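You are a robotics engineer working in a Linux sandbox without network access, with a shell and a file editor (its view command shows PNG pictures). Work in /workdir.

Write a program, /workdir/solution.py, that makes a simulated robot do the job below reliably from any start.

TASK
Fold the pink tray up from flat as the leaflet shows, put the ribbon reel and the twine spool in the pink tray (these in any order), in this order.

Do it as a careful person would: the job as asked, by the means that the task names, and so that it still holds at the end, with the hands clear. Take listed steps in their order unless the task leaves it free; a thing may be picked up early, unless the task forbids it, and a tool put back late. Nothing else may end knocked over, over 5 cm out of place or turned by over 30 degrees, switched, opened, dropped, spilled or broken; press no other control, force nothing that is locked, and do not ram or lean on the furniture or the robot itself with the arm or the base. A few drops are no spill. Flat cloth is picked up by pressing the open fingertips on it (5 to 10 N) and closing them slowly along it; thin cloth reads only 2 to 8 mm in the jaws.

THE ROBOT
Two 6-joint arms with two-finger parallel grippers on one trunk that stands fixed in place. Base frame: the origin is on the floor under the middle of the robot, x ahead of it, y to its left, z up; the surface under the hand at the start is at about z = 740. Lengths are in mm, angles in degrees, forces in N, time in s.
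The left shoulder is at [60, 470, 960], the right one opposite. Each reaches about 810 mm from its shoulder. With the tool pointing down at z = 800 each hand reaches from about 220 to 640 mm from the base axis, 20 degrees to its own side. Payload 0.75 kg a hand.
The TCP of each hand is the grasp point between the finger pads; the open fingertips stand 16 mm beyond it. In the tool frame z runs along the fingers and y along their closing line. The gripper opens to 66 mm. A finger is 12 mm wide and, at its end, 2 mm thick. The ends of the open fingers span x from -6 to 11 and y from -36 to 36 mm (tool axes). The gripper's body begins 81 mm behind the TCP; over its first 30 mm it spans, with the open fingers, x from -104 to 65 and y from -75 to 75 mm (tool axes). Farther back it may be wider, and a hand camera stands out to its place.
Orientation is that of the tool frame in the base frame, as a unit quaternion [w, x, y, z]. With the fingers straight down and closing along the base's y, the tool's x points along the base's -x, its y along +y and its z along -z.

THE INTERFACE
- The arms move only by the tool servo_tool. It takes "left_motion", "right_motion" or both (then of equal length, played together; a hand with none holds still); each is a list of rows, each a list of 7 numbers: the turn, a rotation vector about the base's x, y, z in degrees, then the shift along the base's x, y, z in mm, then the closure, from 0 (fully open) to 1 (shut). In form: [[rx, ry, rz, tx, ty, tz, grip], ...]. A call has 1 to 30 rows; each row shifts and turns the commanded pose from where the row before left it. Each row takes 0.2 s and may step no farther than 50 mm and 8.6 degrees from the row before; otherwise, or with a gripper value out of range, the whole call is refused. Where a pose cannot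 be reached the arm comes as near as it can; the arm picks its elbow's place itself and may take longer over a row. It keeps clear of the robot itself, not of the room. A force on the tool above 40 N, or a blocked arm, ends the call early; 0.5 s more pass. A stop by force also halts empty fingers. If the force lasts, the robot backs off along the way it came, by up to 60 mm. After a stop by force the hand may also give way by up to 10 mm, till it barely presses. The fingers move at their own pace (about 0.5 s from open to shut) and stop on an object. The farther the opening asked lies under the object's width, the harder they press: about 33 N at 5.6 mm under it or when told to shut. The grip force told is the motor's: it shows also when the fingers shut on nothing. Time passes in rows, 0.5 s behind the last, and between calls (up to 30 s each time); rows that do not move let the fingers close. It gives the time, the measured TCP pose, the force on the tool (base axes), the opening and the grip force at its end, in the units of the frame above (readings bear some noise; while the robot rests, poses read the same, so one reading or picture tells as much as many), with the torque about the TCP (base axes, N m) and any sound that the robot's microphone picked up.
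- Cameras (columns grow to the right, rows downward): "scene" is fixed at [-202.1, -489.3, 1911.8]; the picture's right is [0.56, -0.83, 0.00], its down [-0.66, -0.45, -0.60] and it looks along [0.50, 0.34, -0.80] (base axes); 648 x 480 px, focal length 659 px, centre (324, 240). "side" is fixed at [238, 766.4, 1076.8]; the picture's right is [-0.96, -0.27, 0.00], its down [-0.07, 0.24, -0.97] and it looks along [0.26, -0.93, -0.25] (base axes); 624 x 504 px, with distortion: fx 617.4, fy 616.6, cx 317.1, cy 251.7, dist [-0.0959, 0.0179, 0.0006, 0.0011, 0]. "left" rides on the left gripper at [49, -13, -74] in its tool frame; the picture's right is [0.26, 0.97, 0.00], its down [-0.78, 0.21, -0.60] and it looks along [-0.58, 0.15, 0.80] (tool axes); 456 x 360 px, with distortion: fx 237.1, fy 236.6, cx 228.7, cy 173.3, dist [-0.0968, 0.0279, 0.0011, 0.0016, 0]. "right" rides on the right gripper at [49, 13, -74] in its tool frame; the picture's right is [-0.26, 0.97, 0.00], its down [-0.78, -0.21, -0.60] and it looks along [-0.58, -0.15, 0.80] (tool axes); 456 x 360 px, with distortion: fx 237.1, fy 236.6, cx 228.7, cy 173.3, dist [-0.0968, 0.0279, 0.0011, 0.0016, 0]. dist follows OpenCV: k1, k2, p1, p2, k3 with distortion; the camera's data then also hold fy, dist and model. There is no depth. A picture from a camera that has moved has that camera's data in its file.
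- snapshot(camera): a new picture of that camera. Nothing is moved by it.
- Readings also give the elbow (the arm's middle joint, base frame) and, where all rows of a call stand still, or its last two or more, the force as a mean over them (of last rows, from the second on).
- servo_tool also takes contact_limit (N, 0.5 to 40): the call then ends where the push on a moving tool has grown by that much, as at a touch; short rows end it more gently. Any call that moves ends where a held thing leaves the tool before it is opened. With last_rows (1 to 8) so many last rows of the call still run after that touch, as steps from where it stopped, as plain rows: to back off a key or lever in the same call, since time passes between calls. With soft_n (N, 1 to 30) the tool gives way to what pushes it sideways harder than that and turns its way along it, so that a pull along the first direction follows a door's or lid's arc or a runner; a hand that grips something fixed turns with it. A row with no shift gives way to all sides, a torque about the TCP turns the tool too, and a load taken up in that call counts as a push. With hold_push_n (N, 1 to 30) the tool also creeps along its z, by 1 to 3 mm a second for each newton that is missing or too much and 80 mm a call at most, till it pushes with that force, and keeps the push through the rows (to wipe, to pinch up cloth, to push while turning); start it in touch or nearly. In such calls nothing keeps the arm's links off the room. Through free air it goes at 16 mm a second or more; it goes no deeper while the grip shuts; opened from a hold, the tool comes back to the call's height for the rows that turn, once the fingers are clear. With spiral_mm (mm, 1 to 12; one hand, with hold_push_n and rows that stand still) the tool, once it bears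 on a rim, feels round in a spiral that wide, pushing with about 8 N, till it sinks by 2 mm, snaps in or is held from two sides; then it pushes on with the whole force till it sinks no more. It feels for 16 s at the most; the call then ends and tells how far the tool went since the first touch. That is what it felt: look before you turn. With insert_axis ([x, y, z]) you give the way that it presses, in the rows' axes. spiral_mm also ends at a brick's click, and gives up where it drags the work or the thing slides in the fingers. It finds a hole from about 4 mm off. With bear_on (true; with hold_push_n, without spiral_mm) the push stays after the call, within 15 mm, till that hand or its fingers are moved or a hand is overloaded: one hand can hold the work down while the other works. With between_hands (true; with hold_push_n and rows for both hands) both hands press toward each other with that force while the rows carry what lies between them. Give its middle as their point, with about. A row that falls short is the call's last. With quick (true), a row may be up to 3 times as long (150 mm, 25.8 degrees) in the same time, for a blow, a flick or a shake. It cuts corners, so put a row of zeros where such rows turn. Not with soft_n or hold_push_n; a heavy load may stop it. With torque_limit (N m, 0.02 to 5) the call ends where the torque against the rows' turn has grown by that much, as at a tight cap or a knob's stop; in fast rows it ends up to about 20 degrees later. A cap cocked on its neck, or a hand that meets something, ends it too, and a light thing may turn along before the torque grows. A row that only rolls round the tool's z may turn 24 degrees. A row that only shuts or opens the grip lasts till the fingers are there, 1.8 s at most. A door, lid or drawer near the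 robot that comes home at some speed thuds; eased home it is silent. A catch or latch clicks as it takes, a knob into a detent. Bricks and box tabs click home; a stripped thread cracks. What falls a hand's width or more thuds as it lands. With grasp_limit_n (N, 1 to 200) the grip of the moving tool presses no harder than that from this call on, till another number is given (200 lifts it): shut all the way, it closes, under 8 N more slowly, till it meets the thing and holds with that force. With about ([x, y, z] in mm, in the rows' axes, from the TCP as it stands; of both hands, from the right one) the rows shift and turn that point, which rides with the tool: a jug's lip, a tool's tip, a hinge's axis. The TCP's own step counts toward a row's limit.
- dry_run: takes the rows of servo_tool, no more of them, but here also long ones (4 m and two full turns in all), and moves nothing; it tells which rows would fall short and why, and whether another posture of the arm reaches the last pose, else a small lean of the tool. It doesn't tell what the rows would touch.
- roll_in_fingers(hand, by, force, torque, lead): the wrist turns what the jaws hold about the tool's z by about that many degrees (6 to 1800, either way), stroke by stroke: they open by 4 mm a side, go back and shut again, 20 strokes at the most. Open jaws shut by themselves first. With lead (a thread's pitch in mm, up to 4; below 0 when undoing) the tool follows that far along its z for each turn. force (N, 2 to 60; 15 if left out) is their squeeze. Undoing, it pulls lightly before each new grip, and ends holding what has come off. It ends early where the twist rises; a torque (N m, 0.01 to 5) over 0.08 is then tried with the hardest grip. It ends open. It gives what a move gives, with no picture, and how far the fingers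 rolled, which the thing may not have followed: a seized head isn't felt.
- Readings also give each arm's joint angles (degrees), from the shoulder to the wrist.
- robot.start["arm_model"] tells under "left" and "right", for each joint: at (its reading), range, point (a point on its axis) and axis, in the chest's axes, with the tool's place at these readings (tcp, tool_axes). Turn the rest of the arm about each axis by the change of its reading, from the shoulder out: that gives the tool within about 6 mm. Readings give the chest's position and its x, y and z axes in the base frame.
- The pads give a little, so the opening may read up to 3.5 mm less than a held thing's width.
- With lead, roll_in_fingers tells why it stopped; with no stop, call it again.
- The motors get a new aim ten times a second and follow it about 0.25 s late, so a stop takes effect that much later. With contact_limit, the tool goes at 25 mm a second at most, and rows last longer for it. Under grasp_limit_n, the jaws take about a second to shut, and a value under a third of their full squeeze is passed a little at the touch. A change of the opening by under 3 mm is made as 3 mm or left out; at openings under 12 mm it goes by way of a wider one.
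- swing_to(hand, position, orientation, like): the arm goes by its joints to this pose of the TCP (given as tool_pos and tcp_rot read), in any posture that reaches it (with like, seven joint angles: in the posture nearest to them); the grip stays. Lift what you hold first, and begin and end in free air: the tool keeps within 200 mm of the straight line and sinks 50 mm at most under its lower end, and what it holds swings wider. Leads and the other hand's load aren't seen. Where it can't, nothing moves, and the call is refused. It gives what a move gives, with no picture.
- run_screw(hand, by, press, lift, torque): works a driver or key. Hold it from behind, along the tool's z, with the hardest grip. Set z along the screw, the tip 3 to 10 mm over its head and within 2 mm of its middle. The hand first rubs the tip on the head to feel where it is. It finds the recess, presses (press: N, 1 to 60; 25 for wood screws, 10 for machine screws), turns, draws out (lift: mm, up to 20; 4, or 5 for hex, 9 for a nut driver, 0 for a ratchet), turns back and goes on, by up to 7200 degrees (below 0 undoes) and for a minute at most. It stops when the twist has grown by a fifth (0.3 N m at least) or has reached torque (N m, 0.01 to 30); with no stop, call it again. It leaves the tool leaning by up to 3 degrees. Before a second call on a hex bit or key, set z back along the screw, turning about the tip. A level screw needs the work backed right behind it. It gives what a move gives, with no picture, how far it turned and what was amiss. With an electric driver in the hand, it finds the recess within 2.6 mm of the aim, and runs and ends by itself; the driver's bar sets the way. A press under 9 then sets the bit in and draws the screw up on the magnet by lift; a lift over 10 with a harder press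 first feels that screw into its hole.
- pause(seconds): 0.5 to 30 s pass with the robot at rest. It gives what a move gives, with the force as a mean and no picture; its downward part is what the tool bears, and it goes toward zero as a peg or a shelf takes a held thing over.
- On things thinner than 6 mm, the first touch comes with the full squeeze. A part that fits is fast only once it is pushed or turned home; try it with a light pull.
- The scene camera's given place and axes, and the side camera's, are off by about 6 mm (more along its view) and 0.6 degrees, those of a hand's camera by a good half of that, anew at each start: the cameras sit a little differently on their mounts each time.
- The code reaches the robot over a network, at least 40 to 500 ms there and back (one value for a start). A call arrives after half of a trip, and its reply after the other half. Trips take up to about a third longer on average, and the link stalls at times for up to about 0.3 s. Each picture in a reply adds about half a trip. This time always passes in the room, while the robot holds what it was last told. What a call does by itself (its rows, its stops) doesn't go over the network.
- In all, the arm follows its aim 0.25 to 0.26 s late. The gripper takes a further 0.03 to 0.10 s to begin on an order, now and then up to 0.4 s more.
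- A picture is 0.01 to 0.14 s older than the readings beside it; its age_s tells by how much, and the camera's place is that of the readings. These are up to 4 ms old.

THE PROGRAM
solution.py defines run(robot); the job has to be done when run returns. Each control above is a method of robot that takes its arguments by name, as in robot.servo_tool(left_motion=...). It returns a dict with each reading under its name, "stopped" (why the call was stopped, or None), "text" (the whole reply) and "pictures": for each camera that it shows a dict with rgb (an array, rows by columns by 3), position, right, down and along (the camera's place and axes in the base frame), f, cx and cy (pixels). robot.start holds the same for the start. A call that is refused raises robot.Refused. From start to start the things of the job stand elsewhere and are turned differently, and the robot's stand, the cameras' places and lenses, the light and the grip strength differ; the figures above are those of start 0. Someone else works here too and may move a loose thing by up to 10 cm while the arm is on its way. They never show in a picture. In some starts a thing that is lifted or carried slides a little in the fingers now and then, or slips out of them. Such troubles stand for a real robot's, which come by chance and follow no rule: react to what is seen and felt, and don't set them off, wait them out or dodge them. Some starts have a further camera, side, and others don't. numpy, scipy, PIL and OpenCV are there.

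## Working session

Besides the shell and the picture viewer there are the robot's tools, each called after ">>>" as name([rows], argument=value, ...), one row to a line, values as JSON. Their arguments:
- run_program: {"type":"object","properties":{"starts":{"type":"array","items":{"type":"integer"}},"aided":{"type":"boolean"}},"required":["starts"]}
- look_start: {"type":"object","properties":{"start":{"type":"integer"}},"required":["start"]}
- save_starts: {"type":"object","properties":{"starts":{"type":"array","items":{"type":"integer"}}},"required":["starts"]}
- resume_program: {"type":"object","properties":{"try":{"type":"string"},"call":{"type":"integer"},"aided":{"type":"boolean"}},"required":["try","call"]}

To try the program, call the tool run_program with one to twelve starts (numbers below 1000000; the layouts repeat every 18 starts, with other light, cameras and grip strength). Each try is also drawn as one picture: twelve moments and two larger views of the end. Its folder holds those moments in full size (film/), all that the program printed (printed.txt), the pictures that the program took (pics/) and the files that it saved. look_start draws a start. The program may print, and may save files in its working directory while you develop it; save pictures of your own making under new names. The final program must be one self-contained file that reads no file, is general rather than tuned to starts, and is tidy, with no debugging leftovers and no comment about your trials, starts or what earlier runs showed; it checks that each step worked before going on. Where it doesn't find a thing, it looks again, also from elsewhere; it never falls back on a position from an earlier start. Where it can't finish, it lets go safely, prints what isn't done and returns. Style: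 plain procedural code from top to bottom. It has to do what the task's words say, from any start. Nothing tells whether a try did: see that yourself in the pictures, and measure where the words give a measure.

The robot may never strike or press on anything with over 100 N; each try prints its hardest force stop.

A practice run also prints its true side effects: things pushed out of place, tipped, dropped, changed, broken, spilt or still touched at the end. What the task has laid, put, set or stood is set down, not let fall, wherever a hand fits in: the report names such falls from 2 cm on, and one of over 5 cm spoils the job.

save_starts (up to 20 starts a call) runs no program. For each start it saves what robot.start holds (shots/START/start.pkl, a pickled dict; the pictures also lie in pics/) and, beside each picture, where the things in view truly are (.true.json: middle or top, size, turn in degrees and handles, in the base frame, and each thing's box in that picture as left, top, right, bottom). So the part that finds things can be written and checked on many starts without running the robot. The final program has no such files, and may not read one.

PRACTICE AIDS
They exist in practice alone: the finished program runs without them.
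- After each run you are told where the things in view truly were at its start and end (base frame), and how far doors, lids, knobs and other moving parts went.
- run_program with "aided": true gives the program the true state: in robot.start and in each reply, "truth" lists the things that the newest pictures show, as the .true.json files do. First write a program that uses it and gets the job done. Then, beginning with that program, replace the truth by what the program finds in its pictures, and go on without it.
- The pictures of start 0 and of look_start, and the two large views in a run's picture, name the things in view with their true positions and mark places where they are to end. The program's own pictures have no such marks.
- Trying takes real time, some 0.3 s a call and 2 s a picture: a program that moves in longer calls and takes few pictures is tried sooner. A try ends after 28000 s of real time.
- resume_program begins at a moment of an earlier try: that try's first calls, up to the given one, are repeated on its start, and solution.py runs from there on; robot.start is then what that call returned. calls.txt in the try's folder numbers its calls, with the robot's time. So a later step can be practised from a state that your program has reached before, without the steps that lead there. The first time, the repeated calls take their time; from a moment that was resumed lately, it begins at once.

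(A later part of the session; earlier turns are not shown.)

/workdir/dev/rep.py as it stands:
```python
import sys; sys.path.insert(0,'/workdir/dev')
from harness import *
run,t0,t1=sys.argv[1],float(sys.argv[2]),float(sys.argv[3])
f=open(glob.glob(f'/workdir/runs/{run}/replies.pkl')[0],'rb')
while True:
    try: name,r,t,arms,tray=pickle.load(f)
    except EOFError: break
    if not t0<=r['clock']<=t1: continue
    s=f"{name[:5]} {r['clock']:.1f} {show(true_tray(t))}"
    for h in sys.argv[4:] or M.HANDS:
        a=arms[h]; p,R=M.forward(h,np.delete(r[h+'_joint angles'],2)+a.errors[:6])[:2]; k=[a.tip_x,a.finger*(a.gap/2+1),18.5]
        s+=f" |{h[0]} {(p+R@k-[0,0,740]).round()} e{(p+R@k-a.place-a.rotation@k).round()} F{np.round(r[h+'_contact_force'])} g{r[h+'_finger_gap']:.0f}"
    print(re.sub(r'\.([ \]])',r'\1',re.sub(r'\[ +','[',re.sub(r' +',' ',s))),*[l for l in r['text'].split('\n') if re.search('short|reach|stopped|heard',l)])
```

>>> run_program(starts=[1,2,4,8], aided=true)

```text
start 1: the program ran to its end; ended at 748 s after 346 calls; force stops 1, the hardest at 40 N; side effects: none; picture: runs/051_start1/film.png
truly, at the start (base frame, mm): pink tray middle [480.0, -112.0, 741.0], turned -97.0 degrees; ribbon reel middle [473.0, 233.0, 750.0], turned -115.0 degrees; pink tray inside top [484.0, -112.0, 743.0], turned -97.0 degrees; twine spool middle [505.0, -408.0, 755.0], turned 74.0 degrees; pink tray left front ear middle [403.0, 33.0, 741.0], turned to 0.0 degrees (shut 90.0, open 0.0); pink tray left wall top middle [501.0, 57.0, 741.0], turned to 0.0 degrees (shut 90.0, open 0.0); pink tray left inner wall middle [505.0, 88.0, 741.0], turned to 0.0 degrees (shut 90.0, open 0.0); pink tray left outer wall middle [497.0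, 25.0, 741.0], turned to 0.0 degrees (shut 90.0, open 0.0); pink tray front wall middle [385.0, -100.0, 741.0], turned to 0.0 degrees (shut 90.0, open 0.0); pink tray right front ear middle [370.0, -234.0, 741.0], turned to 0.0 degrees (shut 90.0, open 0.0); pink tray right inner wall middle [456.0, -312.0, 741.0], turned to 0.0 degrees (shut 90.0, open 0.0); pink tray right wall top middle [459.0, -280.0, 741.0], turned to 0.0 degrees (shut 90.0, open 0.0); pink tray right outer wall middle [463.0, -248.0, 741.0], turned to 0.0 degrees (shut 90.0, open 0.0); pink tray right back ear middle [557.0, -257.0, 741.0], turned to 0.0 degrees (shut 90.0, open 0.0); pink tray left back ear middle [591.0, 10.0, 741.0], turned to 0.0 degrees (shut 90.0, open 0.0); pink tray back wall middle [575.0, -124.0, 741.0], turned to 0.0 degrees (shut 90.0, open 0.0)
truly, at the end (base frame, mm): pink tray middle [346.0, -7.0, 741.0], turned -92.0 degrees; ribbon reel middle [473.0, 233.0, 750.0], turned -115.0 degrees; pink tray inside top [350.0, -7.0, 743.0], turned -92.0 degrees; twine spool middle [505.0, -408.0, 755.0], turned 74.0 degrees; pink tray left wall top middle [353.0, 144.0, 786.0], turned to 27.9 degrees (shut 90.0, open 0.0); pink tray right inner wall middle [338.0, -208.0, 742.0], turned to -0.0 degrees (shut 90.0, open 0.0); pink tray left inner wall middle [352.0, 122.0, 806.0], turned to 71.1 degrees (shut 90.0, open 0.0); pink tray right wall top middle [339.0, -177.0, 742.0], turned to 0.0 degrees (shut 90.0, open 0.0); pink tray right back ear middle [378.0, -118.0, 769.0], turned to 81.0 degrees (shut 90.0, open 0.0); pink tray left outer wall middle [352.0, 122.0, 762.0], turned to 44.5 degrees (shut 90.0, open 0.0); pink tray right outer wall middle [340.0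, -144.0, 742.0], turned to 0.0 degrees (shut 90.0, open 0.0); pink tray right front ear middle [304.0, -117.0, 769.0], turned to 77.3 degrees (shut 90.0, open 0.0); pink tray left back ear middle [387.0, 95.0, 769.0], turned to 91.9 degrees (shut 90.0, open 0.0); pink tray left front ear middle [314.0, 99.0, 769.0], turned to 90.0 degrees (shut 90.0, open 0.0); foam sticker f middle [590.0, -573.0, 754.0], turned -90.0 degrees; pink tray back wall middle [412.0, -10.0, 771.0], turned to 91.1 degrees (shut 90.0, open 0.0)
truly, parts that move: pink tray left front ear turns from 90 (shut) to 0 (open) degrees: 0 at the start, -44.8 to 152.1 on the way, 90 at the end; pink tray left wall top turns from 90 (shut) to 0 (open) degrees: 0 at the start, -0.3 to 53.5 on the way, 27.9 at the end; pink tray left inner wall turns from 90 (shut) to 0 (open) degrees: 0 at the start, 0 to 121.8 on the way, 71.1 at the end; pink tray left outer wall turns from 90 (shut) to 0 (open) degrees: 0 at the start, 0 to 94.5 on the way, 44.5 at the end; pink tray front wall turns from 90 (shut) to 0 (open) degrees: 0 at the start, 0 to 150.8 on the way, 90.2 at the end; pink tray right front ear turns from 90 (shut) to 0 (open) degrees: 0 at the start, -44.8 to 149.4 on the way, 77.3 at the end; pink tray right inner wall turns from 90 (shut) to 0 (open) degrees: 0 at the start, 0 to 0 on the way, -0 at the end; pink tray right wall top turns from 90 (shut) to 0 (open) degrees: 0 at the start, 0 to 0.1 on the way, 0 at the end
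=-0/0 oL=9/9 tL=-1/-0 | enL=90 wn=79 enR=89 efR=88 efL=90 wf=76
 latch_end t612 x=348 y=5 yaw=-4 enL=88 tL=28 iL=72 oL=53 wn=85 enR=89 efR=87 efL=88 wf=85 |l [-11 69 68] e[0 0 -0] F[0 -0 -5] g36
 look v50 t622 m0.67 z0.2  x=348/348 y=6/4 yaw=-3/-4 oL=52/53 | enL=88 tL=28 iL=71 wn=85 enR=89 efR=87 efL=88 wf=85
Trying to fold the left end: an end did not lock
 trouble t626 x=348 y=4 yaw=-4 enL=88 tL=28 iL=71 oL=53 wn=85 enR=89 efR=87 efL=88 wf=85
 withdrawn t636 x=348 y=4 yaw=-4 enL=88 tL=28 iL=71 oL=53 wn=85 enR=89 efR=87 efL=88 wf=85
 look v51 t639 m0.84 z0.9  x=348/348 y=6/4 yaw=-3/-4 | enL=88 tL=28 iL=71 oL=53 wn=85 enR=89 efR=87 efL=88 wf=85
 look v52 t651 m0.61 z1.0  x=347/348 y=6/4 yaw=-3/-4 oL=53/53 tL=19/28 | enL=88 iL=71 wn=85 enR=89 efR=87 efL=88 wf=85
  STOP stopped in row 2 (left hand): the force on the tool passed its limit at 40 N (the readings are from after the 
 latch_end t676 x=348 y=4 yaw=-4 enL=88 tL=38 iL=82 oL=64 wn=90 enR=89 efR=87 efL=89 wf=91 |l [-10 86 56] e[3 -25 40] F[-1 -0 -1] g36
Trying to fold the left end: stopped in row 2 (left hand): the force on the tool passed its limit at 40 N (the readings are from after the stop); the commanded pose is now the measured one
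 trouble t676 x=348 y=4 yaw=-4 enL=88 tL=38 iL=82 oL=64 wn=90 enR=89 efR=87 efL=89 wf=91
 withdrawn t690 x=347 y=11 yaw=-3 enL=88 tL=28 iL=71 oL=53 wn=90 enR=89 efR=87 efL=89 wf=91
 look v53 t692 m0.66 z0.3  x=347/347 y=13/11 yaw=-2/-3 | enL=88 tL=28 iL=71 oL=53 wn=90 enR=89 efR=87 efL=89 wf=91
 look v54 t712 m0.77 z0.5  x=352/351 y=0/-1 yaw=-2/-2 | enL=90 tL=28 iL=71 oL=44 wn=90 enR=77 efR=81 efL=92 wf=91
 look v55 t725 m0.80 z-0.0  x=919/351 y=-40/-1 yaw=46/-2 oL=50/44 tL=20/28 | enL=90 iL=71 wn=90 enR=77 efR=81 efL=92 wf=91
Trying to fold the left end: the left hand cannot reach [808.  56. 909.]
 trouble t728 x=351 y=-1 yaw=-2 enL=90 tL=28 iL=71 oL=44 wn=90 enR=77 efR=81 efL=92 wf=91
 withdrawn t739 x=346 y=-7 yaw=-2 enL=90 tL=28 iL=71 oL=44 wn=90 enR=77 efR=81 efL=92 wf=91
Trying to fold the left end: the right hand cannot reach [1030. -145.  896.]
 trouble t740 x=346 y=-7 yaw=-2 enL=90 tL=28 iL=71 oL=44 wn=90 enR=77 efR=81 efL=92 wf=91
 withdrawn t748 x=346 y=-7 yaw=-2 enL=90 tL=28 iL=71 oL=44 wn=90 enR=77 efR=81 efL=92 wf=91
MARK fold_the_left_end t748.4 real825
Not done: fold the left end; fold the right end; put the ribbon reel in the tray; put the twine spool in the tray
END t748 x=346 y=-7 yaw=-2 enL=90 tL=28 iL=71 oL=44 wn=90 enR=77 efR=81 efL=92 wf=91
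.

start 2: the program ran to its end; ended at 1000 s after 414 calls; force stops 1, the hardest at 42 N; side effects: none; picture: runs/051_start2/film.png
truly, at the start (base frame, mm): pink tray middle [357.0, 17.0, 741.0], turned 66.0 degrees; ribbon reel middle [393.0, 383.0, 750.0], turned -88.0 degrees; pink tray inside top [354.0, 18.0, 743.0], turned 66.0 degrees; twine spool middle [383.0, -289.0, 755.0], turned 73.0 degrees; pink tray left front ear middle [389.0, -145.0, 741.0], turned to 0.0 degrees (shut 90.0, open 0.0); pink tray left outer wall middle [301.0, -109.0, 741.0], turned to 0.0 degrees (shut 90.0, open 0.0); pink tray left wall top middle [288.0, -139.0, 741.0], turned to 0.0 degrees (shut 90.0, open 0.0); pink tray front wall middle [445.0, -22.0, 741.0], turned to 0.0 degrees (shut 90.0, open 0.0); pink tray left inner wall middle [275.0, -168.0, 741.0], turned to 0.0 degrees (shut 90.0, open 0.0); pink tray left back ear middle [216.0, -68.0, 741.0], turned to 0.0 degrees (shut 90.0, open 0.0); pink tray back wall middle [270.0, 56.0, 741.0], turned to 0.0 degrees (shut 90.0, open 0.0); pink tray right back ear middle [326.0, 178.0, 741.0], turned to 0.0 degrees (shut 90.0, open 0.0); pink tray right inner wall middle [440.0, 201.0, 741.0], turned to 0.0 degrees (shut 90.0, open 0.0); pink tray right wall top middle [427.0, 172.0, 741.0], turned to 0.0 degrees (shut 90.0, open 0.0); pink tray right outer wall middle [413.0, 142.0, 741.0], turned to 0.0 degrees (shut 90.0, open 0.0); pink tray right front ear middle [498.0, 101.0, 741.0], turned to 0.0 degrees (shut 90.0, open 0.0)
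truly, at the end (base frame, mm): pink tray middle [354.0, -16.0, 741.0], turned 93.0 degrees; ribbon reel middle [393.0, 383.0, 750.0], turned -88.0 degrees; pink tray inside top [350.0, -17.0, 743.0], turned 93.0 degrees; twine spool middle [384.0, -308.0, 755.0], turned 66.0 degrees; pink tray left inner wall middle [366.0, -218.0, 742.0], turned to -0.0 degrees (shut 90.0, open 0.0); foam sticker f middle [490.0, -473.0, 754.0], turned -90.0 degrees; pink tray right inner wall middle [345.0, 129.0, 794.0], turned to 71.7 degrees (shut 90.0, open 0.0); pink tray left wall top middle [364.0, -186.0, 742.0], turned to 0.1 degrees (shut 90.0, open 0.0); pink tray right wall top middle [344.0, 146.0, 769.0], turned to 33.6 degrees (shut 90.0, open 0.0); pink tray left front ear middle [400.0, -124.0, 771.0], turned to 78.8 degrees (shut 90.0, open 0.0); pink tray left outer wall middle [362.0, -154.0, 742.0], turned to 0.0 degrees (shut 90.0, open 0.0); pink tray left back ear middle [325.0, -126.0, 768.0], turned to 85.3 degrees (shut 90.0, open 0.0); foam sticker p middle [568.0, -473.0, 754.0], turned -90.0 degrees; red foam heart middle [487.0, -539.0, 754.0], turned -90.0 degrees; pink tray right outer wall middle [346.0, 118.0, 754.0], turned to 25.4 degrees (shut 90.0, open 0.0); pink tray right front ear middle [386.0, 90.0, 771.0], turned to 90.9 degrees (shut 90.0, open 0.0)
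truly, parts that move: pink tray left front ear turns from 90 (shut) to 0 (open) degrees: 0 at the start, -43 to 152.1 on the way, 78.8 at the end; pink tray left outer wall turns from 90 (shut) to 0 (open) degrees: 0 at the start, 0 to 0.6 on the way, 0 at the end; pink tray left wall top turns from 90 (shut) to 0 (open) degrees: 0 at the start, 0 to 0.2 on the way, 0.1 at the end; pink tray front wall turns from 90 (shut) to 0 (open) degrees: 0 at the start, 0 to 150.4 on the way, 86.3 at the end; pink tray left inner wall turns from 90 (shut) to 0 (open) degrees: 0 at the start, 0 to 0 on the way, -0 at the end; pink tray left back ear turns from 90 (shut) to 0 (open) degrees: 0 at the start, -60.1 to 147.2 on the way, 85.3 at the end; pink tray back wall turns from 90 (shut) to 0 (open) degrees: 0 at the start, 0 to 155.2 on the way, 91.9 at the end; pink tray right back ear turns from 90 (shut) to 0 (open) degrees: 0 at the start, -60.1 to 150 on the way, 89 at the end
-4/-3 oL=49/51 tL=27/34 | efR=90 wf=83 enR=88 wn=83 enL=90 iL=71 efL=90
 latch_end t797 x=360 y=-60 yaw=3 efR=90 wf=87 enR=87 wn=87 enL=89 iL=71 tL=34 oL=15 efL=83 |l [-6 55 107] e[5 -14 38] F[-1 0 -4] g36
 look v53 t808 m0.70 z1.2  x=365/360 y=-54/-60 yaw=3/3 oL=10/15 | efR=90 wf=87 enR=87 wn=87 enL=89 iL=71 tL=34 efL=83
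Trying to fold the left end: an end did not lock
 trouble t813 x=360 y=-60 yaw=3 efR=90 wf=87 enR=87 wn=87 enL=89 iL=71 tL=34 oL=15 efL=83
 withdrawn t825 x=360 y=-60 yaw=3 efR=90 wf=87 enR=87 wn=87 enL=89 iL=71 tL=34 oL=15 efL=83
 look v54 t828 m0.76 z-0.2  x=365/360 y=-58/-60 yaw=3/3 | efR=90 wf=87 enR=87 wn=87 enL=89 iL=71 tL=34 oL=15 efL=83
 look v55 t853 m0.72 z0.2  x=356/353 y=-12/-14 yaw=4/4 | efR=79 oR=1 wf=87 enR=85 wn=87 enL=86 iL=70 tL=34 oL=16 efL=83
 look v56 t868 m0.83 z-0.2  x=355/353 y=-12/-14 yaw=4/4 oL=19/16 tL=10/34 | efR=79 oR=1 wf=87 enR=85 wn=87 enL=86 iL=70 efL=83
  STOP stopped in row 2 (left hand): the force on the tool passed its limit at 42 N (the readings are from after the 
 latch_end t900 x=354 y=-16 yaw=3 efR=79 wf=86 enR=85 wn=91 enL=116 iL=85 tL=47 oL=31 efL=99 |l [-8 105 47] e[5 -6 35] F[2 -3 4] g37
Trying to fold the left end: stopped in row 2 (left hand): the force on the tool passed its limit at 42 N (the readings are from after the stop); the commanded pose is now the measured one
 trouble t900 x=354 y=-16 yaw=3 efR=79 wf=86 enR=85 wn=91 enL=116 iL=85 tL=47 oL=31 efL=99
 withdrawn t912 x=354 y=-16 yaw=3 efR=79 wf=86 enR=85 wn=89 enL=90 iL=71 tL=34 oL=25 efL=91
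 look v57 t916 m0.84 z0.5  x=357/354 y=-13/-16 yaw=3/3 | efR=79 wf=86 enR=85 wn=89 enL=90 iL=71 tL=34 oL=25 efL=91
 look v58 t932 m0.79 z0.1  x=356/354 y=-13/-16 yaw=4/4 oL=27/25 tL=11/34 | efR=79 wf=86 enR=85 wn=89 enL=90 iL=71 efL=91
 latch_end t972 x=354 y=-16 yaw=4 efR=79 wf=86 enR=85 wn=92 enL=89 iL=72 tL=34 oL=25 efL=91 |l [-10 69 68] e[2 1 -1] F[-1 0 -4] g36
 look v59 t984 m0.71 z3.0  x=357/354 y=-8/-16 yaw=4/3 oL=26/25 | efR=79 wf=86 enR=85 wn=92 enL=89 iL=72 tL=34 efL=91
Trying to fold the left end: an end did not lock
 trouble t988 x=354 y=-16 yaw=3 efR=79 wf=86 enR=85 wn=92 enL=89 iL=72 tL=34 oL=25 efL=91
 withdrawn t1000 x=354 y=-16 yaw=3 efR=79 wf=86 enR=85 wn=92 enL=89 iL=72 tL=34 oL=25 efL=91
MARK fold_the_left_end t999.5 real1061
Not done: fold the left end; fold the right end; put the ribbon reel in the tray; put the twine spool in the tray
END t1000 x=354 y=-16 yaw=3 efR=79 wf=86 enR=85 wn=92 enL=89 iL=72 tL=34 oL=25 efL=91
.

start 4: the program ran to its end; ended at 871 s after 370 calls; force stops 1, the hardest at 40 N; side effects: none; picture: runs/051_start4/film.png
truly, at the start (base frame, mm): pink tray middle [318.0, -91.0, 741.0], turned -68.0 degrees; ribbon reel middle [405.0, 260.0, 750.0], turned -64.0 degrees; pink tray inside top [322.0, -90.0, 743.0], turned -68.0 degrees; twine spool middle [386.0, -366.0, 755.0], turned 95.0 degrees; pink tray left back ear middle [355.0, 69.0, 741.0], turned to 0.0 degrees (shut 90.0, open 0.0); pink tray left outer wall middle [267.0, 36.0, 741.0], turned to 0.0 degrees (shut 90.0, open 0.0); pink tray left wall top middle [255.0, 66.0, 741.0], turned to 0.0 degrees (shut 90.0, open 0.0); pink tray back wall middle [407.0, -56.0, 741.0], turned to 0.0 degrees (shut 90.0, open 0.0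); pink tray left inner wall middle [243.0, 96.0, 741.0], turned to 0.0 degrees (shut 90.0, open 0.0); pink tray left front ear middle [180.0, -2.0, 741.0], turned to 0.0 degrees (shut 90.0, open 0.0); pink tray right wall top middle [381.0, -249.0, 741.0], turned to 0.0 degrees (shut 90.0, open 0.0); pink tray right inner wall middle [393.0, -279.0, 741.0], turned to 0.0 degrees (shut 90.0, open 0.0); pink tray right outer wall middle [369.0, -219.0, 741.0], turned to 0.0 degrees (shut 90.0, open 0.0); pink tray front wall middle [229.0, -127.0, 741.0], turned to 0.0 degrees (shut 90.0, open 0.0); pink tray right front ear middle [281.0, -252.0, 741.0], turned to 0.0 degrees (shut 90.0, open 0.0); pink tray right back ear middle [456.0, -181.0, 741.0], turned to 0.0 degrees (shut 90.0, open 0.0)
truly, at the end (base frame, mm): pink tray middle [453.0, 251.0, 826.0], turned -72.0 degrees; ribbon reel middle [405.0, 260.0, 750.0], turned -64.0 degrees; pink tray inside top [453.0, 251.0, 822.0], turned -72.0 degrees; twine spool middle [386.0, -366.0, 755.0], turned 95.0 degrees; pink tray left front ear middle [458.0, 362.0, 853.0], turned to 89.7 degrees (shut 90.0, open 0.0); pink tray front wall middle [499.0, 265.0, 881.0], turned to 88.3 degrees (shut 90.0, open 0.0); pink tray left outer wall middle [427.0, 382.0, 822.0], turned to 32.8 degrees (shut 90.0, open 0.0); pink tray left wall top middle [436.0, 412.0, 816.0], turned to 26.8 degrees (shut 90.0, open 0.0); pink tray left inner wall middle [465.0, 420.0, 806.0], turned to 35.8 degrees (shut 90.0, open 0.0); pink tray left back ear middle [436.0, 355.0, 781.0], turned to 90.4 degrees (shut 90.0, open 0.0); pink tray right front ear middle [522.0, 161.0, 853.0], turned to 87.1 degrees (shut 90.0, open 0.0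); pink tray back wall middle [459.0, 253.0, 752.0], turned to 86.7 degrees (shut 90.0, open 0.0); pink tray right outer wall middle [495.0, 120.0, 826.0], turned to 0.0 degrees (shut 90.0, open 0.0); pink tray right back ear middle [500.0, 154.0, 780.0], turned to 87.4 degrees (shut 90.0, open 0.0); pink tray right wall top middle [504.0, 89.0, 825.0], turned to 0.7 degrees (shut 90.0, open 0.0); pink tray right inner wall middle [515.0, 59.0, 825.0], turned to 0.8 degrees (shut 90.0, open 0.0)
truly, parts that move: pink tray left back ear turns from 90 (shut) to 0 (open) degrees: 0 at the start, -59.5 to 152 on the way, 90.4 at the end; pink tray left outer wall turns from 90 (shut) to 0 (open) degrees: 0 at the start, 0 to 93.5 on the way, 32.8 at the end; pink tray left wall top turns from 90 (shut) to 0 (open) degrees: 0 at the start, -0.3 to 60.5 on the way, 26.8 at the end; pink tray back wall turns from 90 (shut) to 0 (open) degrees: 0 at the start, 0 to 155.1 on the way, 86.7 at the end; pink tray left inner wall turns from 90 (shut) to 0 (open) degrees: 0 at the start, 0 to 121 on the way, 35.8 at the end; pink tray left front ear turns from 90 (shut) to 0 (open) degrees: 0 at the start, -58.8 to 150.9 on the way, 89.7 at the end; pink tray right wall top turns from 90 (shut) to 0 (open) degrees: 0 at the start, 0 to 1.4 on the way, 0.7 at the end; pink tray right inner wall turns from 90 (shut) to 0 (open) degrees: 0 at the start, -0.1 to 1.2 on the way, 0.8 at the end
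wn=83 enR=88 efR=88
Trying to fold the left end: an end did not lock
 trouble t692 x=349 y=-15 efL=90 oL=51 tL=34 wf=83 iL=70 enL=90 wn=83 enR=88 efR=88
 withdrawn t704 x=349 y=-15 efL=90 oL=51 tL=34 wf=83 iL=70 enL=90 wn=83 enR=88 efR=88
 look v51 t707 m0.84 z7.7  x=353/349 y=-11/-15 yaw=0/0 | efL=90 oL=51 tL=34 wf=83 iL=70 enL=90 wn=83 enR=88 efR=88
 look v52 t722 m0.60 z3.0  x=349/349 y=-11/-14 yaw=-1/0 oL=47/51 tL=18/34 | efL=90 wf=83 iL=70 enL=90 wn=83 enR=88 efR=88
 latch_end t761 x=354 y=-19 yaw=1 efL=91 oL=43 tL=34 wf=86 iL=70 enL=84 wn=87 enR=88 efR=88 |l [-4 56 110] e[8 -13 41] F[1 1 -3] g36
 look v53 t772 m0.67 z1.9  x=359/354 y=-12/-19 yaw=2/1 oL=44/43 | efL=91 tL=34 wf=86 iL=70 enL=84 wn=87 enR=88 efR=88
Trying to fold the left end: an end did not lock
 trouble t776 x=354 y=-19 yaw=1 efL=91 oL=43 tL=34 wf=86 iL=70 enL=84 wn=87 enR=88 efR=88
 withdrawn t787 x=354 y=-19 yaw=1 efL=91 oL=43 tL=34 wf=86 iL=70 enL=84 wn=87 enR=88 efR=88
 look v54 t790 m0.78 z1.0  x=357/354 y=-15/-19 yaw=1/1 | efL=91 oL=43 tL=34 wf=86 iL=70 enL=84 wn=87 enR=88 efR=88
 look v55 t805 m0.63 z3.4  x=357/354 y=-14/-18 yaw=1/1 oL=42/43 tL=37/34 | efL=91 wf=86 iL=70 enL=84 wn=87 enR=88 efR=88
  STOP stopped in row 2 (left hand): the force on the tool passed its limit at 40 N (the readings are from after the 
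 latch_end t830 x=354 y=-19 yaw=1 efL=101 oL=46 tL=44 wf=86 iL=79 enL=99 wn=88 enR=88 efR=88 |l [-9 104 53] e[4 -6 33] F[-1 1 0] g31
Trying to fold the left end: stopped in row 2 (left hand): the force on the tool passed its limit at 40 N (the readings are from after the stop); the commanded pose is now the measured one
 trouble t830 x=354 y=-19 yaw=1 efL=101 oL=46 tL=44 wf=86 iL=79 enL=99 wn=88 enR=88 efR=88
 withdrawn t844 x=349 y=201 yaw=-8 efL=90 oL=29 tL=21 wf=86 iL=20 enL=90 tR=1 iR=1 oR=2 wn=88 enR=87 efR=87
 look v58 t854 m0.51 z0.1  x=412/349 y=389/201 yaw=-10/-8 | efL=90 oL=29 tL=21 wf=86 iL=20 enL=90 tR=1 iR=1 oR=2 wn=88 enR=87 efR=87
Trying to fold the left end: the right hand cannot reach [401. 323. 887.]
 trouble t860 x=419 y=232 yaw=18 efL=90 oL=22 tL=18 wf=86 iL=14 enL=90 tR=1 iR=1 oR=2 wn=88 enR=87 efR=87
 withdrawn t871 x=453 y=251 yaw=18 efL=90 oL=33 tL=27 wf=87 iL=36 enL=90 tR=1 iR=1 wn=88 enR=87 efR=87
MARK fold_the_left_end t870.8 real939
Not done: fold the left end; fold the right end; put the ribbon reel in the tray; put the twine spool in the tray
END t871 x=453 y=251 yaw=18 efL=90 oL=33 tL=27 wf=87 iL=36 enL=90 tR=1 iR=1 wn=88 enR=87 efR=87
.

start 8: the program ran to its end; ended at 841 s after 363 calls; force stops 2, the hardest at 40 N; side effects: ct box left inner is still touched; picture: runs/051_start8/film.png
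truly, at the start (base frame, mm): pink tray middle [429.0, -105.0, 741.0], turned -60.0 degrees; ribbon reel middle [548.0, 305.0, 750.0], turned -75.0 degrees; pink tray inside top [432.0, -103.0, 743.0], turned -60.0 degrees; twine spool middle [587.0, -405.0, 755.0], turned 121.0 degrees; pink tray left inner wall middle [329.0, 70.0, 741.0], turned to 0.0 degrees (shut 90.0, open 0.0); pink tray left wall top middle [344.0, 42.0, 741.0], turned to 0.0 degrees (shut 90.0, open 0.0); pink tray right front ear middle [414.0, -269.0, 741.0], turned to 0.0 degrees (shut 90.0, open 0.0); pink tray left outer wall middle [360.0, 14.0, 741.0], turned to 0.0 degrees (shut 90.0, open 0.0); pink tray left back ear middle [444.0, 58.0, 741.0], turned to 0.0 degrees (shut 90.0, open 0.0); pink tray front wall middle [346.0, -153.0, 741.0], turned to 0.0 degrees (shut 90.0, open 0.0); pink tray left front ear middle [280.0, -35.0, 741.0], turned to 0.0 degrees (shut 90.0, open 0.0); pink tray right outer wall middle [497.0, -225.0, 741.0], turned to 0.0 degrees (shut 90.0, open 0.0); pink tray right wall top middle [513.0, -253.0, 741.0], turned to 0.0 degrees (shut 90.0, open 0.0); pink tray right inner wall middle [529.0, -280.0, 741.0], turned to 0.0 degrees (shut 90.0, open 0.0); pink tray back wall middle [512.0, -58.0, 741.0], turned to 0.0 degrees (shut 90.0, open 0.0); pink tray right back ear middle [577.0, -175.0, 741.0], turned to 0.0 degrees (shut 90.0, open 0.0)
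truly, at the end (base frame, mm): pink tray middle [357.0, 194.0, 849.0], turned -100.0 degrees; ribbon reel middle [548.0, 305.0, 750.0], turned -75.0 degrees; pink tray inside top [361.0, 193.0, 849.0], turned -100.0 degrees; twine spool middle [587.0, -405.0, 755.0], turned 121.0 degrees; pink tray left inner wall middle [399.0, 336.0, 965.0], turned to 29.0 degrees (shut 90.0, open 0.0); pink tray left wall top middle [389.0, 334.0, 935.0], turned to 16.9 degrees (shut 90.0, open 0.0); pink tray left outer wall middle [381.0, 312.0, 913.0], turned to 18.8 degrees (shut 90.0, open 0.0); pink tray left front ear middle [346.0, 278.0, 931.0], turned to 85.0 degrees (shut 90.0, open 0.0); pink tray left back ear middle [418.0, 276.0, 904.0], turned to 88.7 degrees (shut 90.0, open 0.0); pink tray front wall middle [302.0, 182.0, 897.0], turned to 87.5 degrees (shut 90.0, open 0.0); pink tray back wall middle [430.0, 181.0, 851.0], turned to 86.9 degrees (shut 90.0, open 0.0); pink tray right front ear middle [314.0, 86.0, 843.0], turned to 87.5 degrees (shut 90.0, open 0.0); pink tray right back ear middle [386.0, 86.0, 818.0], turned to 87.6 degrees (shut 90.0, open 0.0); pink tray right outer wall middle [336.0, 70.0, 794.0], turned to 1.9 degrees (shut 90.0, open 0.0); pink tray right wall top middle [331.0, 40.0, 782.0], turned to 1.8 degrees (shut 90.0, open 0.0); pink tray right inner wall middle [327.0, 11.0, 771.0], turned to 1.7 degrees (shut 90.0, open 0.0)
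truly, parts that move: pink tray left inner wall turns from 90 (shut) to 0 (open) degrees: 0 at the start, 0 to 121.1 on the way, 29 at the end; pink tray left wall top turns from 90 (shut) to 0 (open) degrees: 0 at the start, -0.3 to 67.3 on the way, 16.9 at the end; pink tray right front ear turns from 90 (shut) to 0 (open) degrees: 0 at the start, -64.9 to 147.7 on the way, 87.5 at the end; pink tray left outer wall turns from 90 (shut) to 0 (open) degrees: 0 at the start, 0 to 93.3 on the way, 18.8 at the end; pink tray left back ear turns from 90 (shut) to 0 (open) degrees: 0 at the start, -40.4 to 152.1 on the way, 88.7 at the end; pink tray front wall turns from 90 (shut) to 0 (open) degrees: 0 at the start, 0 to 156.7 on the way, 87.5 at the end; pink tray left front ear turns from 90 (shut) to 0 (open) degrees: 0 at the start, -64.9 to 149.8 on the way, 85 at the end; pink tray right outer wall turns from 90 (shut) to 0 (open) degrees: 0 at the start, 0 to 9.6 on the way, 1.9 at the end
3 enL=89 wf=83 efR=88
Trying to fold the left end: an end did not lock
 trouble t688 x=357 y=-9 yaw=2 iL=71 tL=34 enR=88 oL=51 efL=89 wn=83 enL=89 wf=83 efR=88
 withdrawn t699 x=357 y=-9 yaw=2 iL=71 tL=34 enR=88 oL=51 efL=89 wn=83 enL=89 wf=83 efR=88
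 look v52 t702 m0.80 z8.4  x=355/357 y=-6/-9 yaw=3/2 | iL=71 tL=34 enR=88 oL=51 efL=89 wn=83 enL=89 wf=83 efR=88
 look v53 t717 m0.72 z0.2  x=356/357 y=-5/-9 yaw=3/2 oL=50/51 tL=29/34 | iL=71 enR=88 efL=89 wn=83 enL=89 wf=83 efR=88
  STOP stopped in row 2 (left hand): the force on the tool passed its limit at 40 N (the readings are from after the 
 latch_end t740 x=357 y=-9 yaw=2 iL=76 tL=44 enR=88 oL=51 efL=93 wn=87 enL=88 wf=86 efR=88 |l [-8 100 55] e[5 -11 35] F[1 -3 2] g33
Trying to fold the left end: stopped in row 2 (left hand): the force on the tool passed its limit at 40 N (the readings are from after the stop); the commanded pose is now the measured one
 trouble t740 x=357 y=-9 yaw=2 iL=76 tL=44 enR=88 oL=51 efL=93 wn=87 enL=88 wf=86 efR=88
 withdrawn t756 x=358 y=-10 yaw=3 iL=71 tL=34 enR=88 oL=49 efL=91 wn=87 enL=89 wf=86 efR=88
 look v54 t760 m0.74 z2.3  x=356/358 y=-5/-10 yaw=3/3 | iL=71 tL=34 enR=88 oL=49 efL=91 wn=87 enL=89 wf=86 efR=88
 look v55 t775 m0.61 z0.1  x=357/358 y=-3/-9 yaw=3/3 oL=48/49 tL=45/34 | iL=71 enR=88 efL=91 wn=87 enL=89 wf=86 efR=88
  STOP stopped in row 2 (left hand): the force on the tool passed its limit at 40 N (the readings are from after the 
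 latch_end t802 x=359 y=-10 yaw=2 iL=69 tL=52 enR=88 oL=50 efL=87 wn=88 enL=86 wf=87 efR=88 |l [-8 103 51] e[4 -7 34] F[2 -3 2] g47
Trying to fold the left end: stopped in row 2 (left hand): the force on the tool passed its limit at 40 N (the readings are from after the stop); the commanded pose is now the measured one
 trouble t802 x=359 y=-10 yaw=2 iL=69 tL=52 enR=88 oL=50 efL=87 wn=88 enL=86 wf=87 efR=88
 withdrawn t818 x=359 y=193 yaw=-9 iL=30 tL=17 enR=88 oL=19 efL=89 wn=88 enL=85 oR=2 tR=2 iR=2 wf=87 efR=88
Trying to fold the left end: the tray was not made out
 trouble t829 x=358 y=194 yaw=-9 iL=30 tL=17 enR=88 oL=19 efL=89 wn=88 enL=85 oR=2 tR=2 iR=2 wf=87 efR=88
 withdrawn t841 x=357 y=194 yaw=-10 iL=29 tL=17 enR=88 oL=19 efL=89 wn=88 enL=85 oR=2 tR=2 iR=2 wf=87 efR=88
MARK fold_the_left_end t841.1 real930
Not done: fold the left end; fold the right end; put the ribbon reel in the tray; put the twine spool in the tray
END t841 x=357 y=194 yaw=-10 iL=29 tL=17 enR=88 oL=19 efL=89 wn=88 enL=85 oR=2 tR=2 iR=2 wf=87 efR=88
.
```

```bash
cd /workdir; for s in 1 2 4 8; do echo == $s; awk '/MARK fold_the_near/{f=1} f{print} /did not lock/{exit}' runs/051_start$s/printed.txt | grep -v "^ look.*yaw=[-0-9/]* |" | cut -c1-170 | tail -n +4; done
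```

```text
== 1
 look v42 t431 m0.66 z1.0  x=351/351 y=-12/-13 yaw=0/0 wf=81/81 efR=92/88 wn=82/82 enR=92/89 | enL=-24 efL=-27
MARK fold_the_right_ears t438.3 real503
 look v44 t454 m0.95 z-0.3  x=352/351 y=-13/-13 yaw=0/0 wf=80/81 efL=-28/-27 wn=81/82 enL=-24/-24 | enR=89 efR=88
 look v45 t490 m0.93 z-0.3  x=351/351 y=-12/-13 yaw=0/0 wf=76/76 efL=94/90 wn=82/82 enL=-24/-24 | enR=89 efR=88
 look v46 t529 m0.80 z0.3  x=351/352 y=-12/-13 yaw=-0/-1 wf=76/76 efL=94/90 wn=79/79 enL=92/90 | enR=89 efR=88
MARK fold_the_left_ears t536.8 real622
 look v48 t553 m0.89 z-0.7  x=350/351 y=-11/-13 yaw=-1/-1 oL=-1/0 tL=-1/-0 | enL=90 wn=79 enR=89 efR=88 efL=90 wf=76
 look v49 t576 m0.84 z-0.9  x=351/351 y=-12/-13 yaw=-0/0 oL=9/9 tL=-1/-0 | enL=90 wn=79 enR=89 efR=88 efL=90 wf=76
 latch_end t612 x=348 y=5 yaw=-4 enL=88 tL=28 iL=72 oL=53 wn=85 enR=89 efR=87 efL=88 wf=85 |l [-11 69 68] e[0 0 -0] F[0 -0 -5] g36
 look v50 t622 m0.67 z0.2  x=348/348 y=6/4 yaw=-3/-4 oL=52/53 | enL=88 tL=28 iL=71 wn=85 enR=89 efR=87 efL=88 wf=85
Trying to fold the left end: an end did not lock
== 2
  CLOSE 10 [ 66.  -3. -93.] [-107.1   -7.3  -78. ]
 look v42 t500 m0.70 z-0.0  x=350/347 y=-13/-16 yaw=-2/-2 wf=78/78 efR=94/90 wn=83/83 enR=92/88 | enL=-33 efL=-18
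MARK fold_the_right_ears t508.6 real557
 look v44 t528 m0.95 z-0.1  x=350/347 y=-13/-16 yaw=-2/-2 wf=78/78 efL=-18/-18 wn=83/83 enL=-33/-33 | efR=90 enR=88
 look v45 t568 m0.85 z0.3  x=351/347 y=-12/-16 yaw=-2/-3 wf=76/76 efL=94/91 wn=83/83 enL=-33/-33 | efR=90 enR=88
 look v46 t609 m0.84 z1.4  x=351/347 y=-13/-16 yaw=-2/-3 wf=77/76 efL=94/91 wn=81/80 enL=88/90 | efR=90 enR=88
MARK fold_the_left_ears t617.6 real680
 look v48 t637 m0.90 z0.3  x=349/347 y=-12/-16 yaw=-3/-3 oL=1/0 tL=-2/-0 | efR=90 wf=76 enR=88 wn=80 enL=90 efL=91
 look v49 t663 m0.91 z0.6  x=348/347 y=-12/-15 yaw=-2/-2 oL=10/9 tL=-1/1 | efR=90 wf=76 enR=88 wn=80 enL=90 efL=91
 latch_end t709 x=347 y=-16 yaw=-3 efR=90 wf=83 enR=88 wn=83 enL=90 iL=71 tL=34 oL=51 efL=90 |l [-12 68 69] e[-1 -1 0] F[-0 2 -4] g37
 look v50 t720 m0.69 z1.9  x=350/347 y=-9/-16 yaw=-2/-3 oL=53/51 | efR=90 wf=83 enR=88 wn=83 enL=90 iL=71 tL=34 efL=90
Trying to fold the left end: an end did not lock
== 4
 look v42 t477 m0.75 z0.3  x=355/349 y=-8/-14 yaw=0/0 wf=81/81 efR=92/88 wn=83/82 enR=90/88 | efL=-33 enL=-32
MARK fold_the_right_ears t485.1 real525
 look v44 t503 m0.91 z-1.0  x=353/349 y=-9/-14 yaw=1/0 wf=81/81 efL=-33/-33 wn=82/82 enL=-33/-32 | enR=88 efR=88
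 look v45 t542 m0.88 z-0.6  x=353/349 y=-9/-14 yaw=1/0 wf=77/77 efL=92/88 wn=82/82 enL=-33/-32 | enR=88 efR=88
 look v46 t583 m0.74 z-0.5  x=353/349 y=-9/-14 yaw=1/0 wf=77/77 efL=92/88 wn=81/81 enL=92/90 | enR=88 efR=88
MARK fold_the_left_ears t591.3 real644
 look v48 t610 m0.80 z0.6  x=352/349 y=-8/-13 yaw=0/0 oL=1/0 tL=-2/-0 | efL=88 wf=77 enL=90 wn=81 enR=88 efR=88
 look v49 t635 m0.77 z0.1  x=352/349 y=-10/-14 yaw=1/0 oL=10/10 tL=-2/-0 | efL=88 wf=77 enL=90 wn=81 enR=88 efR=88
 latch_end t677 x=349 y=-15 efL=90 oL=52 tL=34 wf=83 iL=71 enL=90 wn=83 enR=88 efR=88 |l [-13 67 68] e[-1 -2 -1] F[1 1 -4] g36
 look v50 t688 m0.76 z0.1  x=353/349 y=-8/-15 yaw=1/0 oL=51/51 | efL=90 tL=34 wf=83 iL=70 enL=90 wn=83 enR=88 efR=88
Trying to fold the left end: an end did not lock
== 8
Trying to fold the right ears: stopped in row 4 (right hand): the held thing left the tool; the commanded pose is now the measured one
 trouble t413 x=353 y=-15 enR=-36 efL=-20 wn=93 enL=-36 wf=79 efR=139
 withdrawn t425 x=358 y=-7 yaw=2 enR=-36 efL=-20 wn=93 enL=-36 wf=78 efR=88
 look v42 t439 m0.70 z0.6  x=358/358 y=-2/-7 yaw=2/2 wf=78/78 efR=92/88 wn=93/93 enR=-36/-36 | efL=-20 enL=-36
 look v43 t479 m0.69 z0.3  x=358/358 y=-2/-6 yaw=2/2 wf=78/78 efR=92/88 wn=84/84 enR=90/88 | efL=-20 enL=-36
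MARK fold_the_right_ears t487.5 real524
 look v45 t505 m0.84 z-0.6  x=357/358 y=-1/-6 yaw=3/2 wf=78/78 efL=-21/-20 wn=84/84 enL=-36/-36 | enR=88 efR=88
 look v46 t542 m0.78 z-0.1  x=358/358 y=-2/-6 yaw=3/2 wf=76/76 efL=92/89 wn=84/84 enL=-36/-36 | enR=88 efR=88
 look v47 t583 m0.70 z0.2  x=359/358 y=-1/-6 yaw=3/2 wf=77/76 efL=92/89 wn=82/82 enL=80/89 | enR=88 efR=88
MARK fold_the_left_ears t590.9 real647
 look v49 t609 m0.87 z1.1  x=356/358 y=-2/-6 yaw=2/2 oL=-0/0 tL=-1/-0 | enR=88 efL=89 wn=82 enL=89 wf=76 efR=88
 look v50 t634 m0.89 z0.6  x=355/357 y=-4/-7 yaw=3/2 oL=9/10 tL=-1/-0 | enR=88 efL=89 wn=82 enL=89 wf=76 efR=88
 latch_end t674 x=358 y=-9 yaw=2 iL=72 tL=34 enR=88 oL=52 efL=89 wn=83 enL=89 wf=83 efR=88 |l [-10 69 69] e[2 1 1] F[1 0 -5] g36
 look v51 t685 m0.67 z0.4  x=356/357 y=-0/-9 yaw=3/2 oL=53/51 | iL=71 tL=34 enR=88 efL=89 wn=83 enL=89 wf=83 efR=88
Trying to fold the left end: an end did not lock
```

```bash
cd /workdir; t=$(grep -m1 latch_end runs/051_start4/printed.txt | awk '{print substr($2,2)}'); python3 dev/rep.py 051_start4 $((t-30)) $t left | cut -c1-200;  t=$(grep -m1 latch_end runs/051_start8/printed.txt | awk '{print substr($2,2)}'); python3 dev/rep.py 051_start8 $((t-30)) $t left | cut -c1-200
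```

```text
servo 648.0 x=349 y=-14 efL=88 oL=74 tL=7 wf=77 iL=6 enL=90 wn=81 enR=88 efR=88 |l [340 105 99] e[1 41 17] F[-6 7 3] g29
servo 650.3 x=349 y=-14 efL=105 oL=94 tL=36 wf=77 iL=13 enL=116 wn=81 enR=88 efR=88 |l [342 69 81] e[3 5 -0] F[-6 10 3] g59
servo 653.8 x=349 y=-15 efL=99 oL=92 tL=37 wf=78 iL=74 enL=104 wn=81 enR=88 efR=88 |l [345 54 48] e[6 -1 7] F[-3 8 8] g46
servo 655.2 x=349 y=-15 efL=93 oL=90 tL=43 wf=79 iL=89 enL=91 wn=81 enR=88 efR=88 |l [344 62 35] e[5 -4 5] F[-3 6 7] g43
servo 656.4 x=349 y=-15 efL=89 oL=89 tL=41 wf=79 iL=100 enL=90 wn=81 enR=88 efR=88 |l [343 69 33] e[4 -6 9] F[3 -7 2] g37
servo 657.7 x=349 y=-15 efL=89 oL=89 tL=40 wf=80 iL=107 enL=90 wn=81 enR=88 efR=88 |l [343 75 35] e[4 -8 14] F[2 -6 6] g30
servo 659.4 x=349 y=-15 efL=90 oL=89 tL=43 wf=81 iL=112 enL=90 wn=81 enR=88 efR=88 |l [343 81 37] e[4 -10 18] F[3 -7 9] g24
servo 660.7 x=349 y=-15 efL=91 oL=90 tL=47 wf=82 iL=118 enL=91 wn=82 enR=88 efR=88 |l [342 95 40] e[4 -7 17] F[-2 2 16] g18
servo 662.1 x=349 y=-15 efL=90 oL=90 tL=51 wf=82 iL=121 enL=90 wn=82 enR=88 efR=88 |l [342 97 39] e[4 -5 16] F[-0 -0 11] g16
servo 663.8 x=349 y=-15 efL=90 oL=90 tL=56 wf=83 iL=121 enL=90 wn=83 enR=88 efR=88 |l [342 98 27] e[4 -4 9] F[-2 4 11] g18
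servo 665.2 x=349 y=-15 efL=90 oL=90 tL=58 wf=83 iL=120 enL=90 wn=83 enR=88 efR=88 |l [341 99 28] e[3 -4 9] F[2 -3 8] g17
servo 666.4 x=349 y=-15 efL=90 oL=90 tL=58 wf=83 iL=120 enL=90 wn=83 enR=88 efR=88 |l [342 99 25] e[4 -3 11] F[1 1 12] g18
servo 667.7 x=349 y=-15 efL=90 oL=90 tL=60 wf=83 iL=120 enL=90 wn=83 enR=88 efR=88 |l [341 100 25] e[4 -3 10] F[2 -2 6] g17
servo 669.4 x=349 y=-15 efL=90 oL=90 tL=60 wf=83 iL=119 enL=90 wn=83 enR=88 efR=88 |l [342 99 19] e[4 -2 9] F[-1 2 12] g18
servo 670.8 x=349 y=-15 efL=90 oL=90 tL=60 wf=83 iL=119 enL=90 wn=83 enR=88 efR=88 |l [342 100 19] e[4 -2 8] F[-1 1 8] g18
servo 672.0 x=349 y=-15 efL=90 oL=90 tL=60 wf=83 iL=119 enL=90 wn=83 enR=88 efR=88 |l [343 100 19] e[5 -2 12] F[-5 10 19] g18
servo 673.4 x=349 y=-15 efL=90 oL=90 tL=60 wf=83 iL=119 enL=90 wn=83 enR=88 efR=88 |l [342 100 19] e[4 -2 12] F[-3 6 14] g18
servo 674.6 x=349 y=-15 efL=90 oL=90 tL=60 wf=83 iL=119 enL=90 wn=83 enR=88 efR=88 |l [343 99 19] e[5 -3 17] F[-8 16 24] g18
servo 676.0 x=349 y=-15 efL=90 oL=90 tL=54 wf=83 iL=114 enL=90 wn=83 enR=88 efR=88 |l [342 99 8] e[4 -4 5] F[-0 2 3] g36
servo 646.1 x=358 y=-8 yaw=2 iL=6 tL=7 enR=88 oL=74 efL=89 wn=82 enL=89 wf=76 efR=88 |l [340 112 98] e[0 42 16] F[-5 6 2] g28
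servo 648.4 x=358 y=-8 yaw=2 iL=12 tL=38 enR=88 oL=93 efL=104 wn=82 enL=116 wf=76 efR=88 |l [343 75 81] e[3 5 -1] F[-5 9 2] g58
servo 651.4 x=358 y=-8 yaw=2 iL=81 tL=32 enR=88 oL=92 efL=96 wn=82 enL=101 wf=76 efR=88 |l [346 60 48] e[6 -1 6] F[-3 8 6] g44
servo 652.7 x=358 y=-8 yaw=2 iL=98 tL=29 enR=88 oL=91 efL=93 wn=82 enL=95 wf=77 efR=88 |l [346 66 40] e[7 -5 10] F[-2 5 10] g43
servo 654.1 x=358 y=-8 yaw=2 iL=106 tL=28 enR=88 oL=90 efL=91 wn=82 enL=90 wf=78 efR=88 |l [346 72 38] e[6 -8 15] F[5 -8 5] g40
servo 655.8 x=358 y=-8 yaw=2 iL=110 tL=30 enR=88 oL=89 efL=89 wn=82 enL=90 wf=79 efR=88 |l [346 79 39] e[7 -10 19] F[3 -6 9] g33
servo 657.5 x=358 y=-8 yaw=2 iL=114 tL=34 enR=88 oL=89 efL=90 wn=82 enL=90 wf=80 efR=88 |l [345 85 40] e[6 -11 21] F[0 -1 11] g27
servo 658.8 x=358 y=-8 yaw=2 iL=116 tL=38 enR=88 oL=90 efL=91 wn=82 enL=90 wf=81 efR=88 |l [343 99 44] e[6 -9 21] F[-4 5 18] g21
servo 660.1 x=358 y=-8 yaw=2 iL=115 tL=44 enR=88 oL=90 efL=91 wn=82 enL=91 wf=82 efR=88 |l [343 99 41] e[6 -9 18] F[0 -0 16] g21
servo 661.3 x=358 y=-8 yaw=2 iL=120 tL=50 enR=88 oL=90 efL=90 wn=82 enL=90 wf=82 efR=88 |l [343 101 30] e[6 -5 12] F[1 -0 13] g21
servo 662.8 x=358 y=-8 yaw=2 iL=121 tL=53 enR=88 oL=90 efL=90 wn=83 enL=90 wf=83 efR=88 |l [343 104 28] e[6 -4 9] F[2 -3 6] g20
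servo 664.0 x=358 y=-8 yaw=2 iL=121 tL=56 enR=88 oL=90 efL=90 wn=83 enL=90 wf=83 efR=88 |l [343 104 22] e[6 -3 8] F[-1 3 11] g20
servo 665.3 x=358 y=-8 yaw=2 iL=120 tL=57 enR=88 oL=90 efL=90 wn=83 enL=90 wf=83 efR=88 |l [343 105 22] e[5 -3 7] F[-1 4 3] g19
servo 666.4 x=358 y=-8 yaw=2 iL=120 tL=58 enR=88 oL=90 efL=90 wn=83 enL=90 wf=83 efR=88 |l [343 105 19] e[6 -2 9] F[0 2 11] g20
servo 667.8 x=358 y=-8 yaw=2 iL=120 tL=60 enR=88 oL=90 efL=90 wn=83 enL=90 wf=83 efR=88 |l [343 107 19] e[5 -1 8] F[3 -5 7] g19
servo 668.9 x=358 y=-8 yaw=2 iL=119 tL=60 enR=88 oL=90 efL=90 wn=83 enL=90 wf=83 efR=88 |l [344 105 19] e[6 -1 12] F[-3 4 16] g19
servo 670.2 x=358 y=-8 yaw=2 iL=119 tL=60 enR=88 oL=90 efL=90 wn=83 enL=90 wf=83 efR=88 |l [343 107 19] e[6 -1 12] F[1 -2 11] g18
servo 671.4 x=358 y=-8 yaw=2 iL=119 tL=60 enR=88 oL=90 efL=90 wn=83 enL=90 wf=83 efR=88 |l [343 105 18] e[6 -2 16] F[-6 11 22] g18
servo 672.7 x=358 y=-8 yaw=2 iL=116 tL=54 enR=88 oL=90 efL=90 wn=83 enL=90 wf=83 efR=88 |l [341 106 9] e[4 -1 6] F[1 -1 4] g36
servo 674.0 x=358 y=-9 yaw=2 iL=72 tL=34 enR=88 oL=52 efL=89 wn=83 enL=89 wf=83 efR=88 |l [342 66 67] e[1 1 1] F[1 0 -5] g36
```

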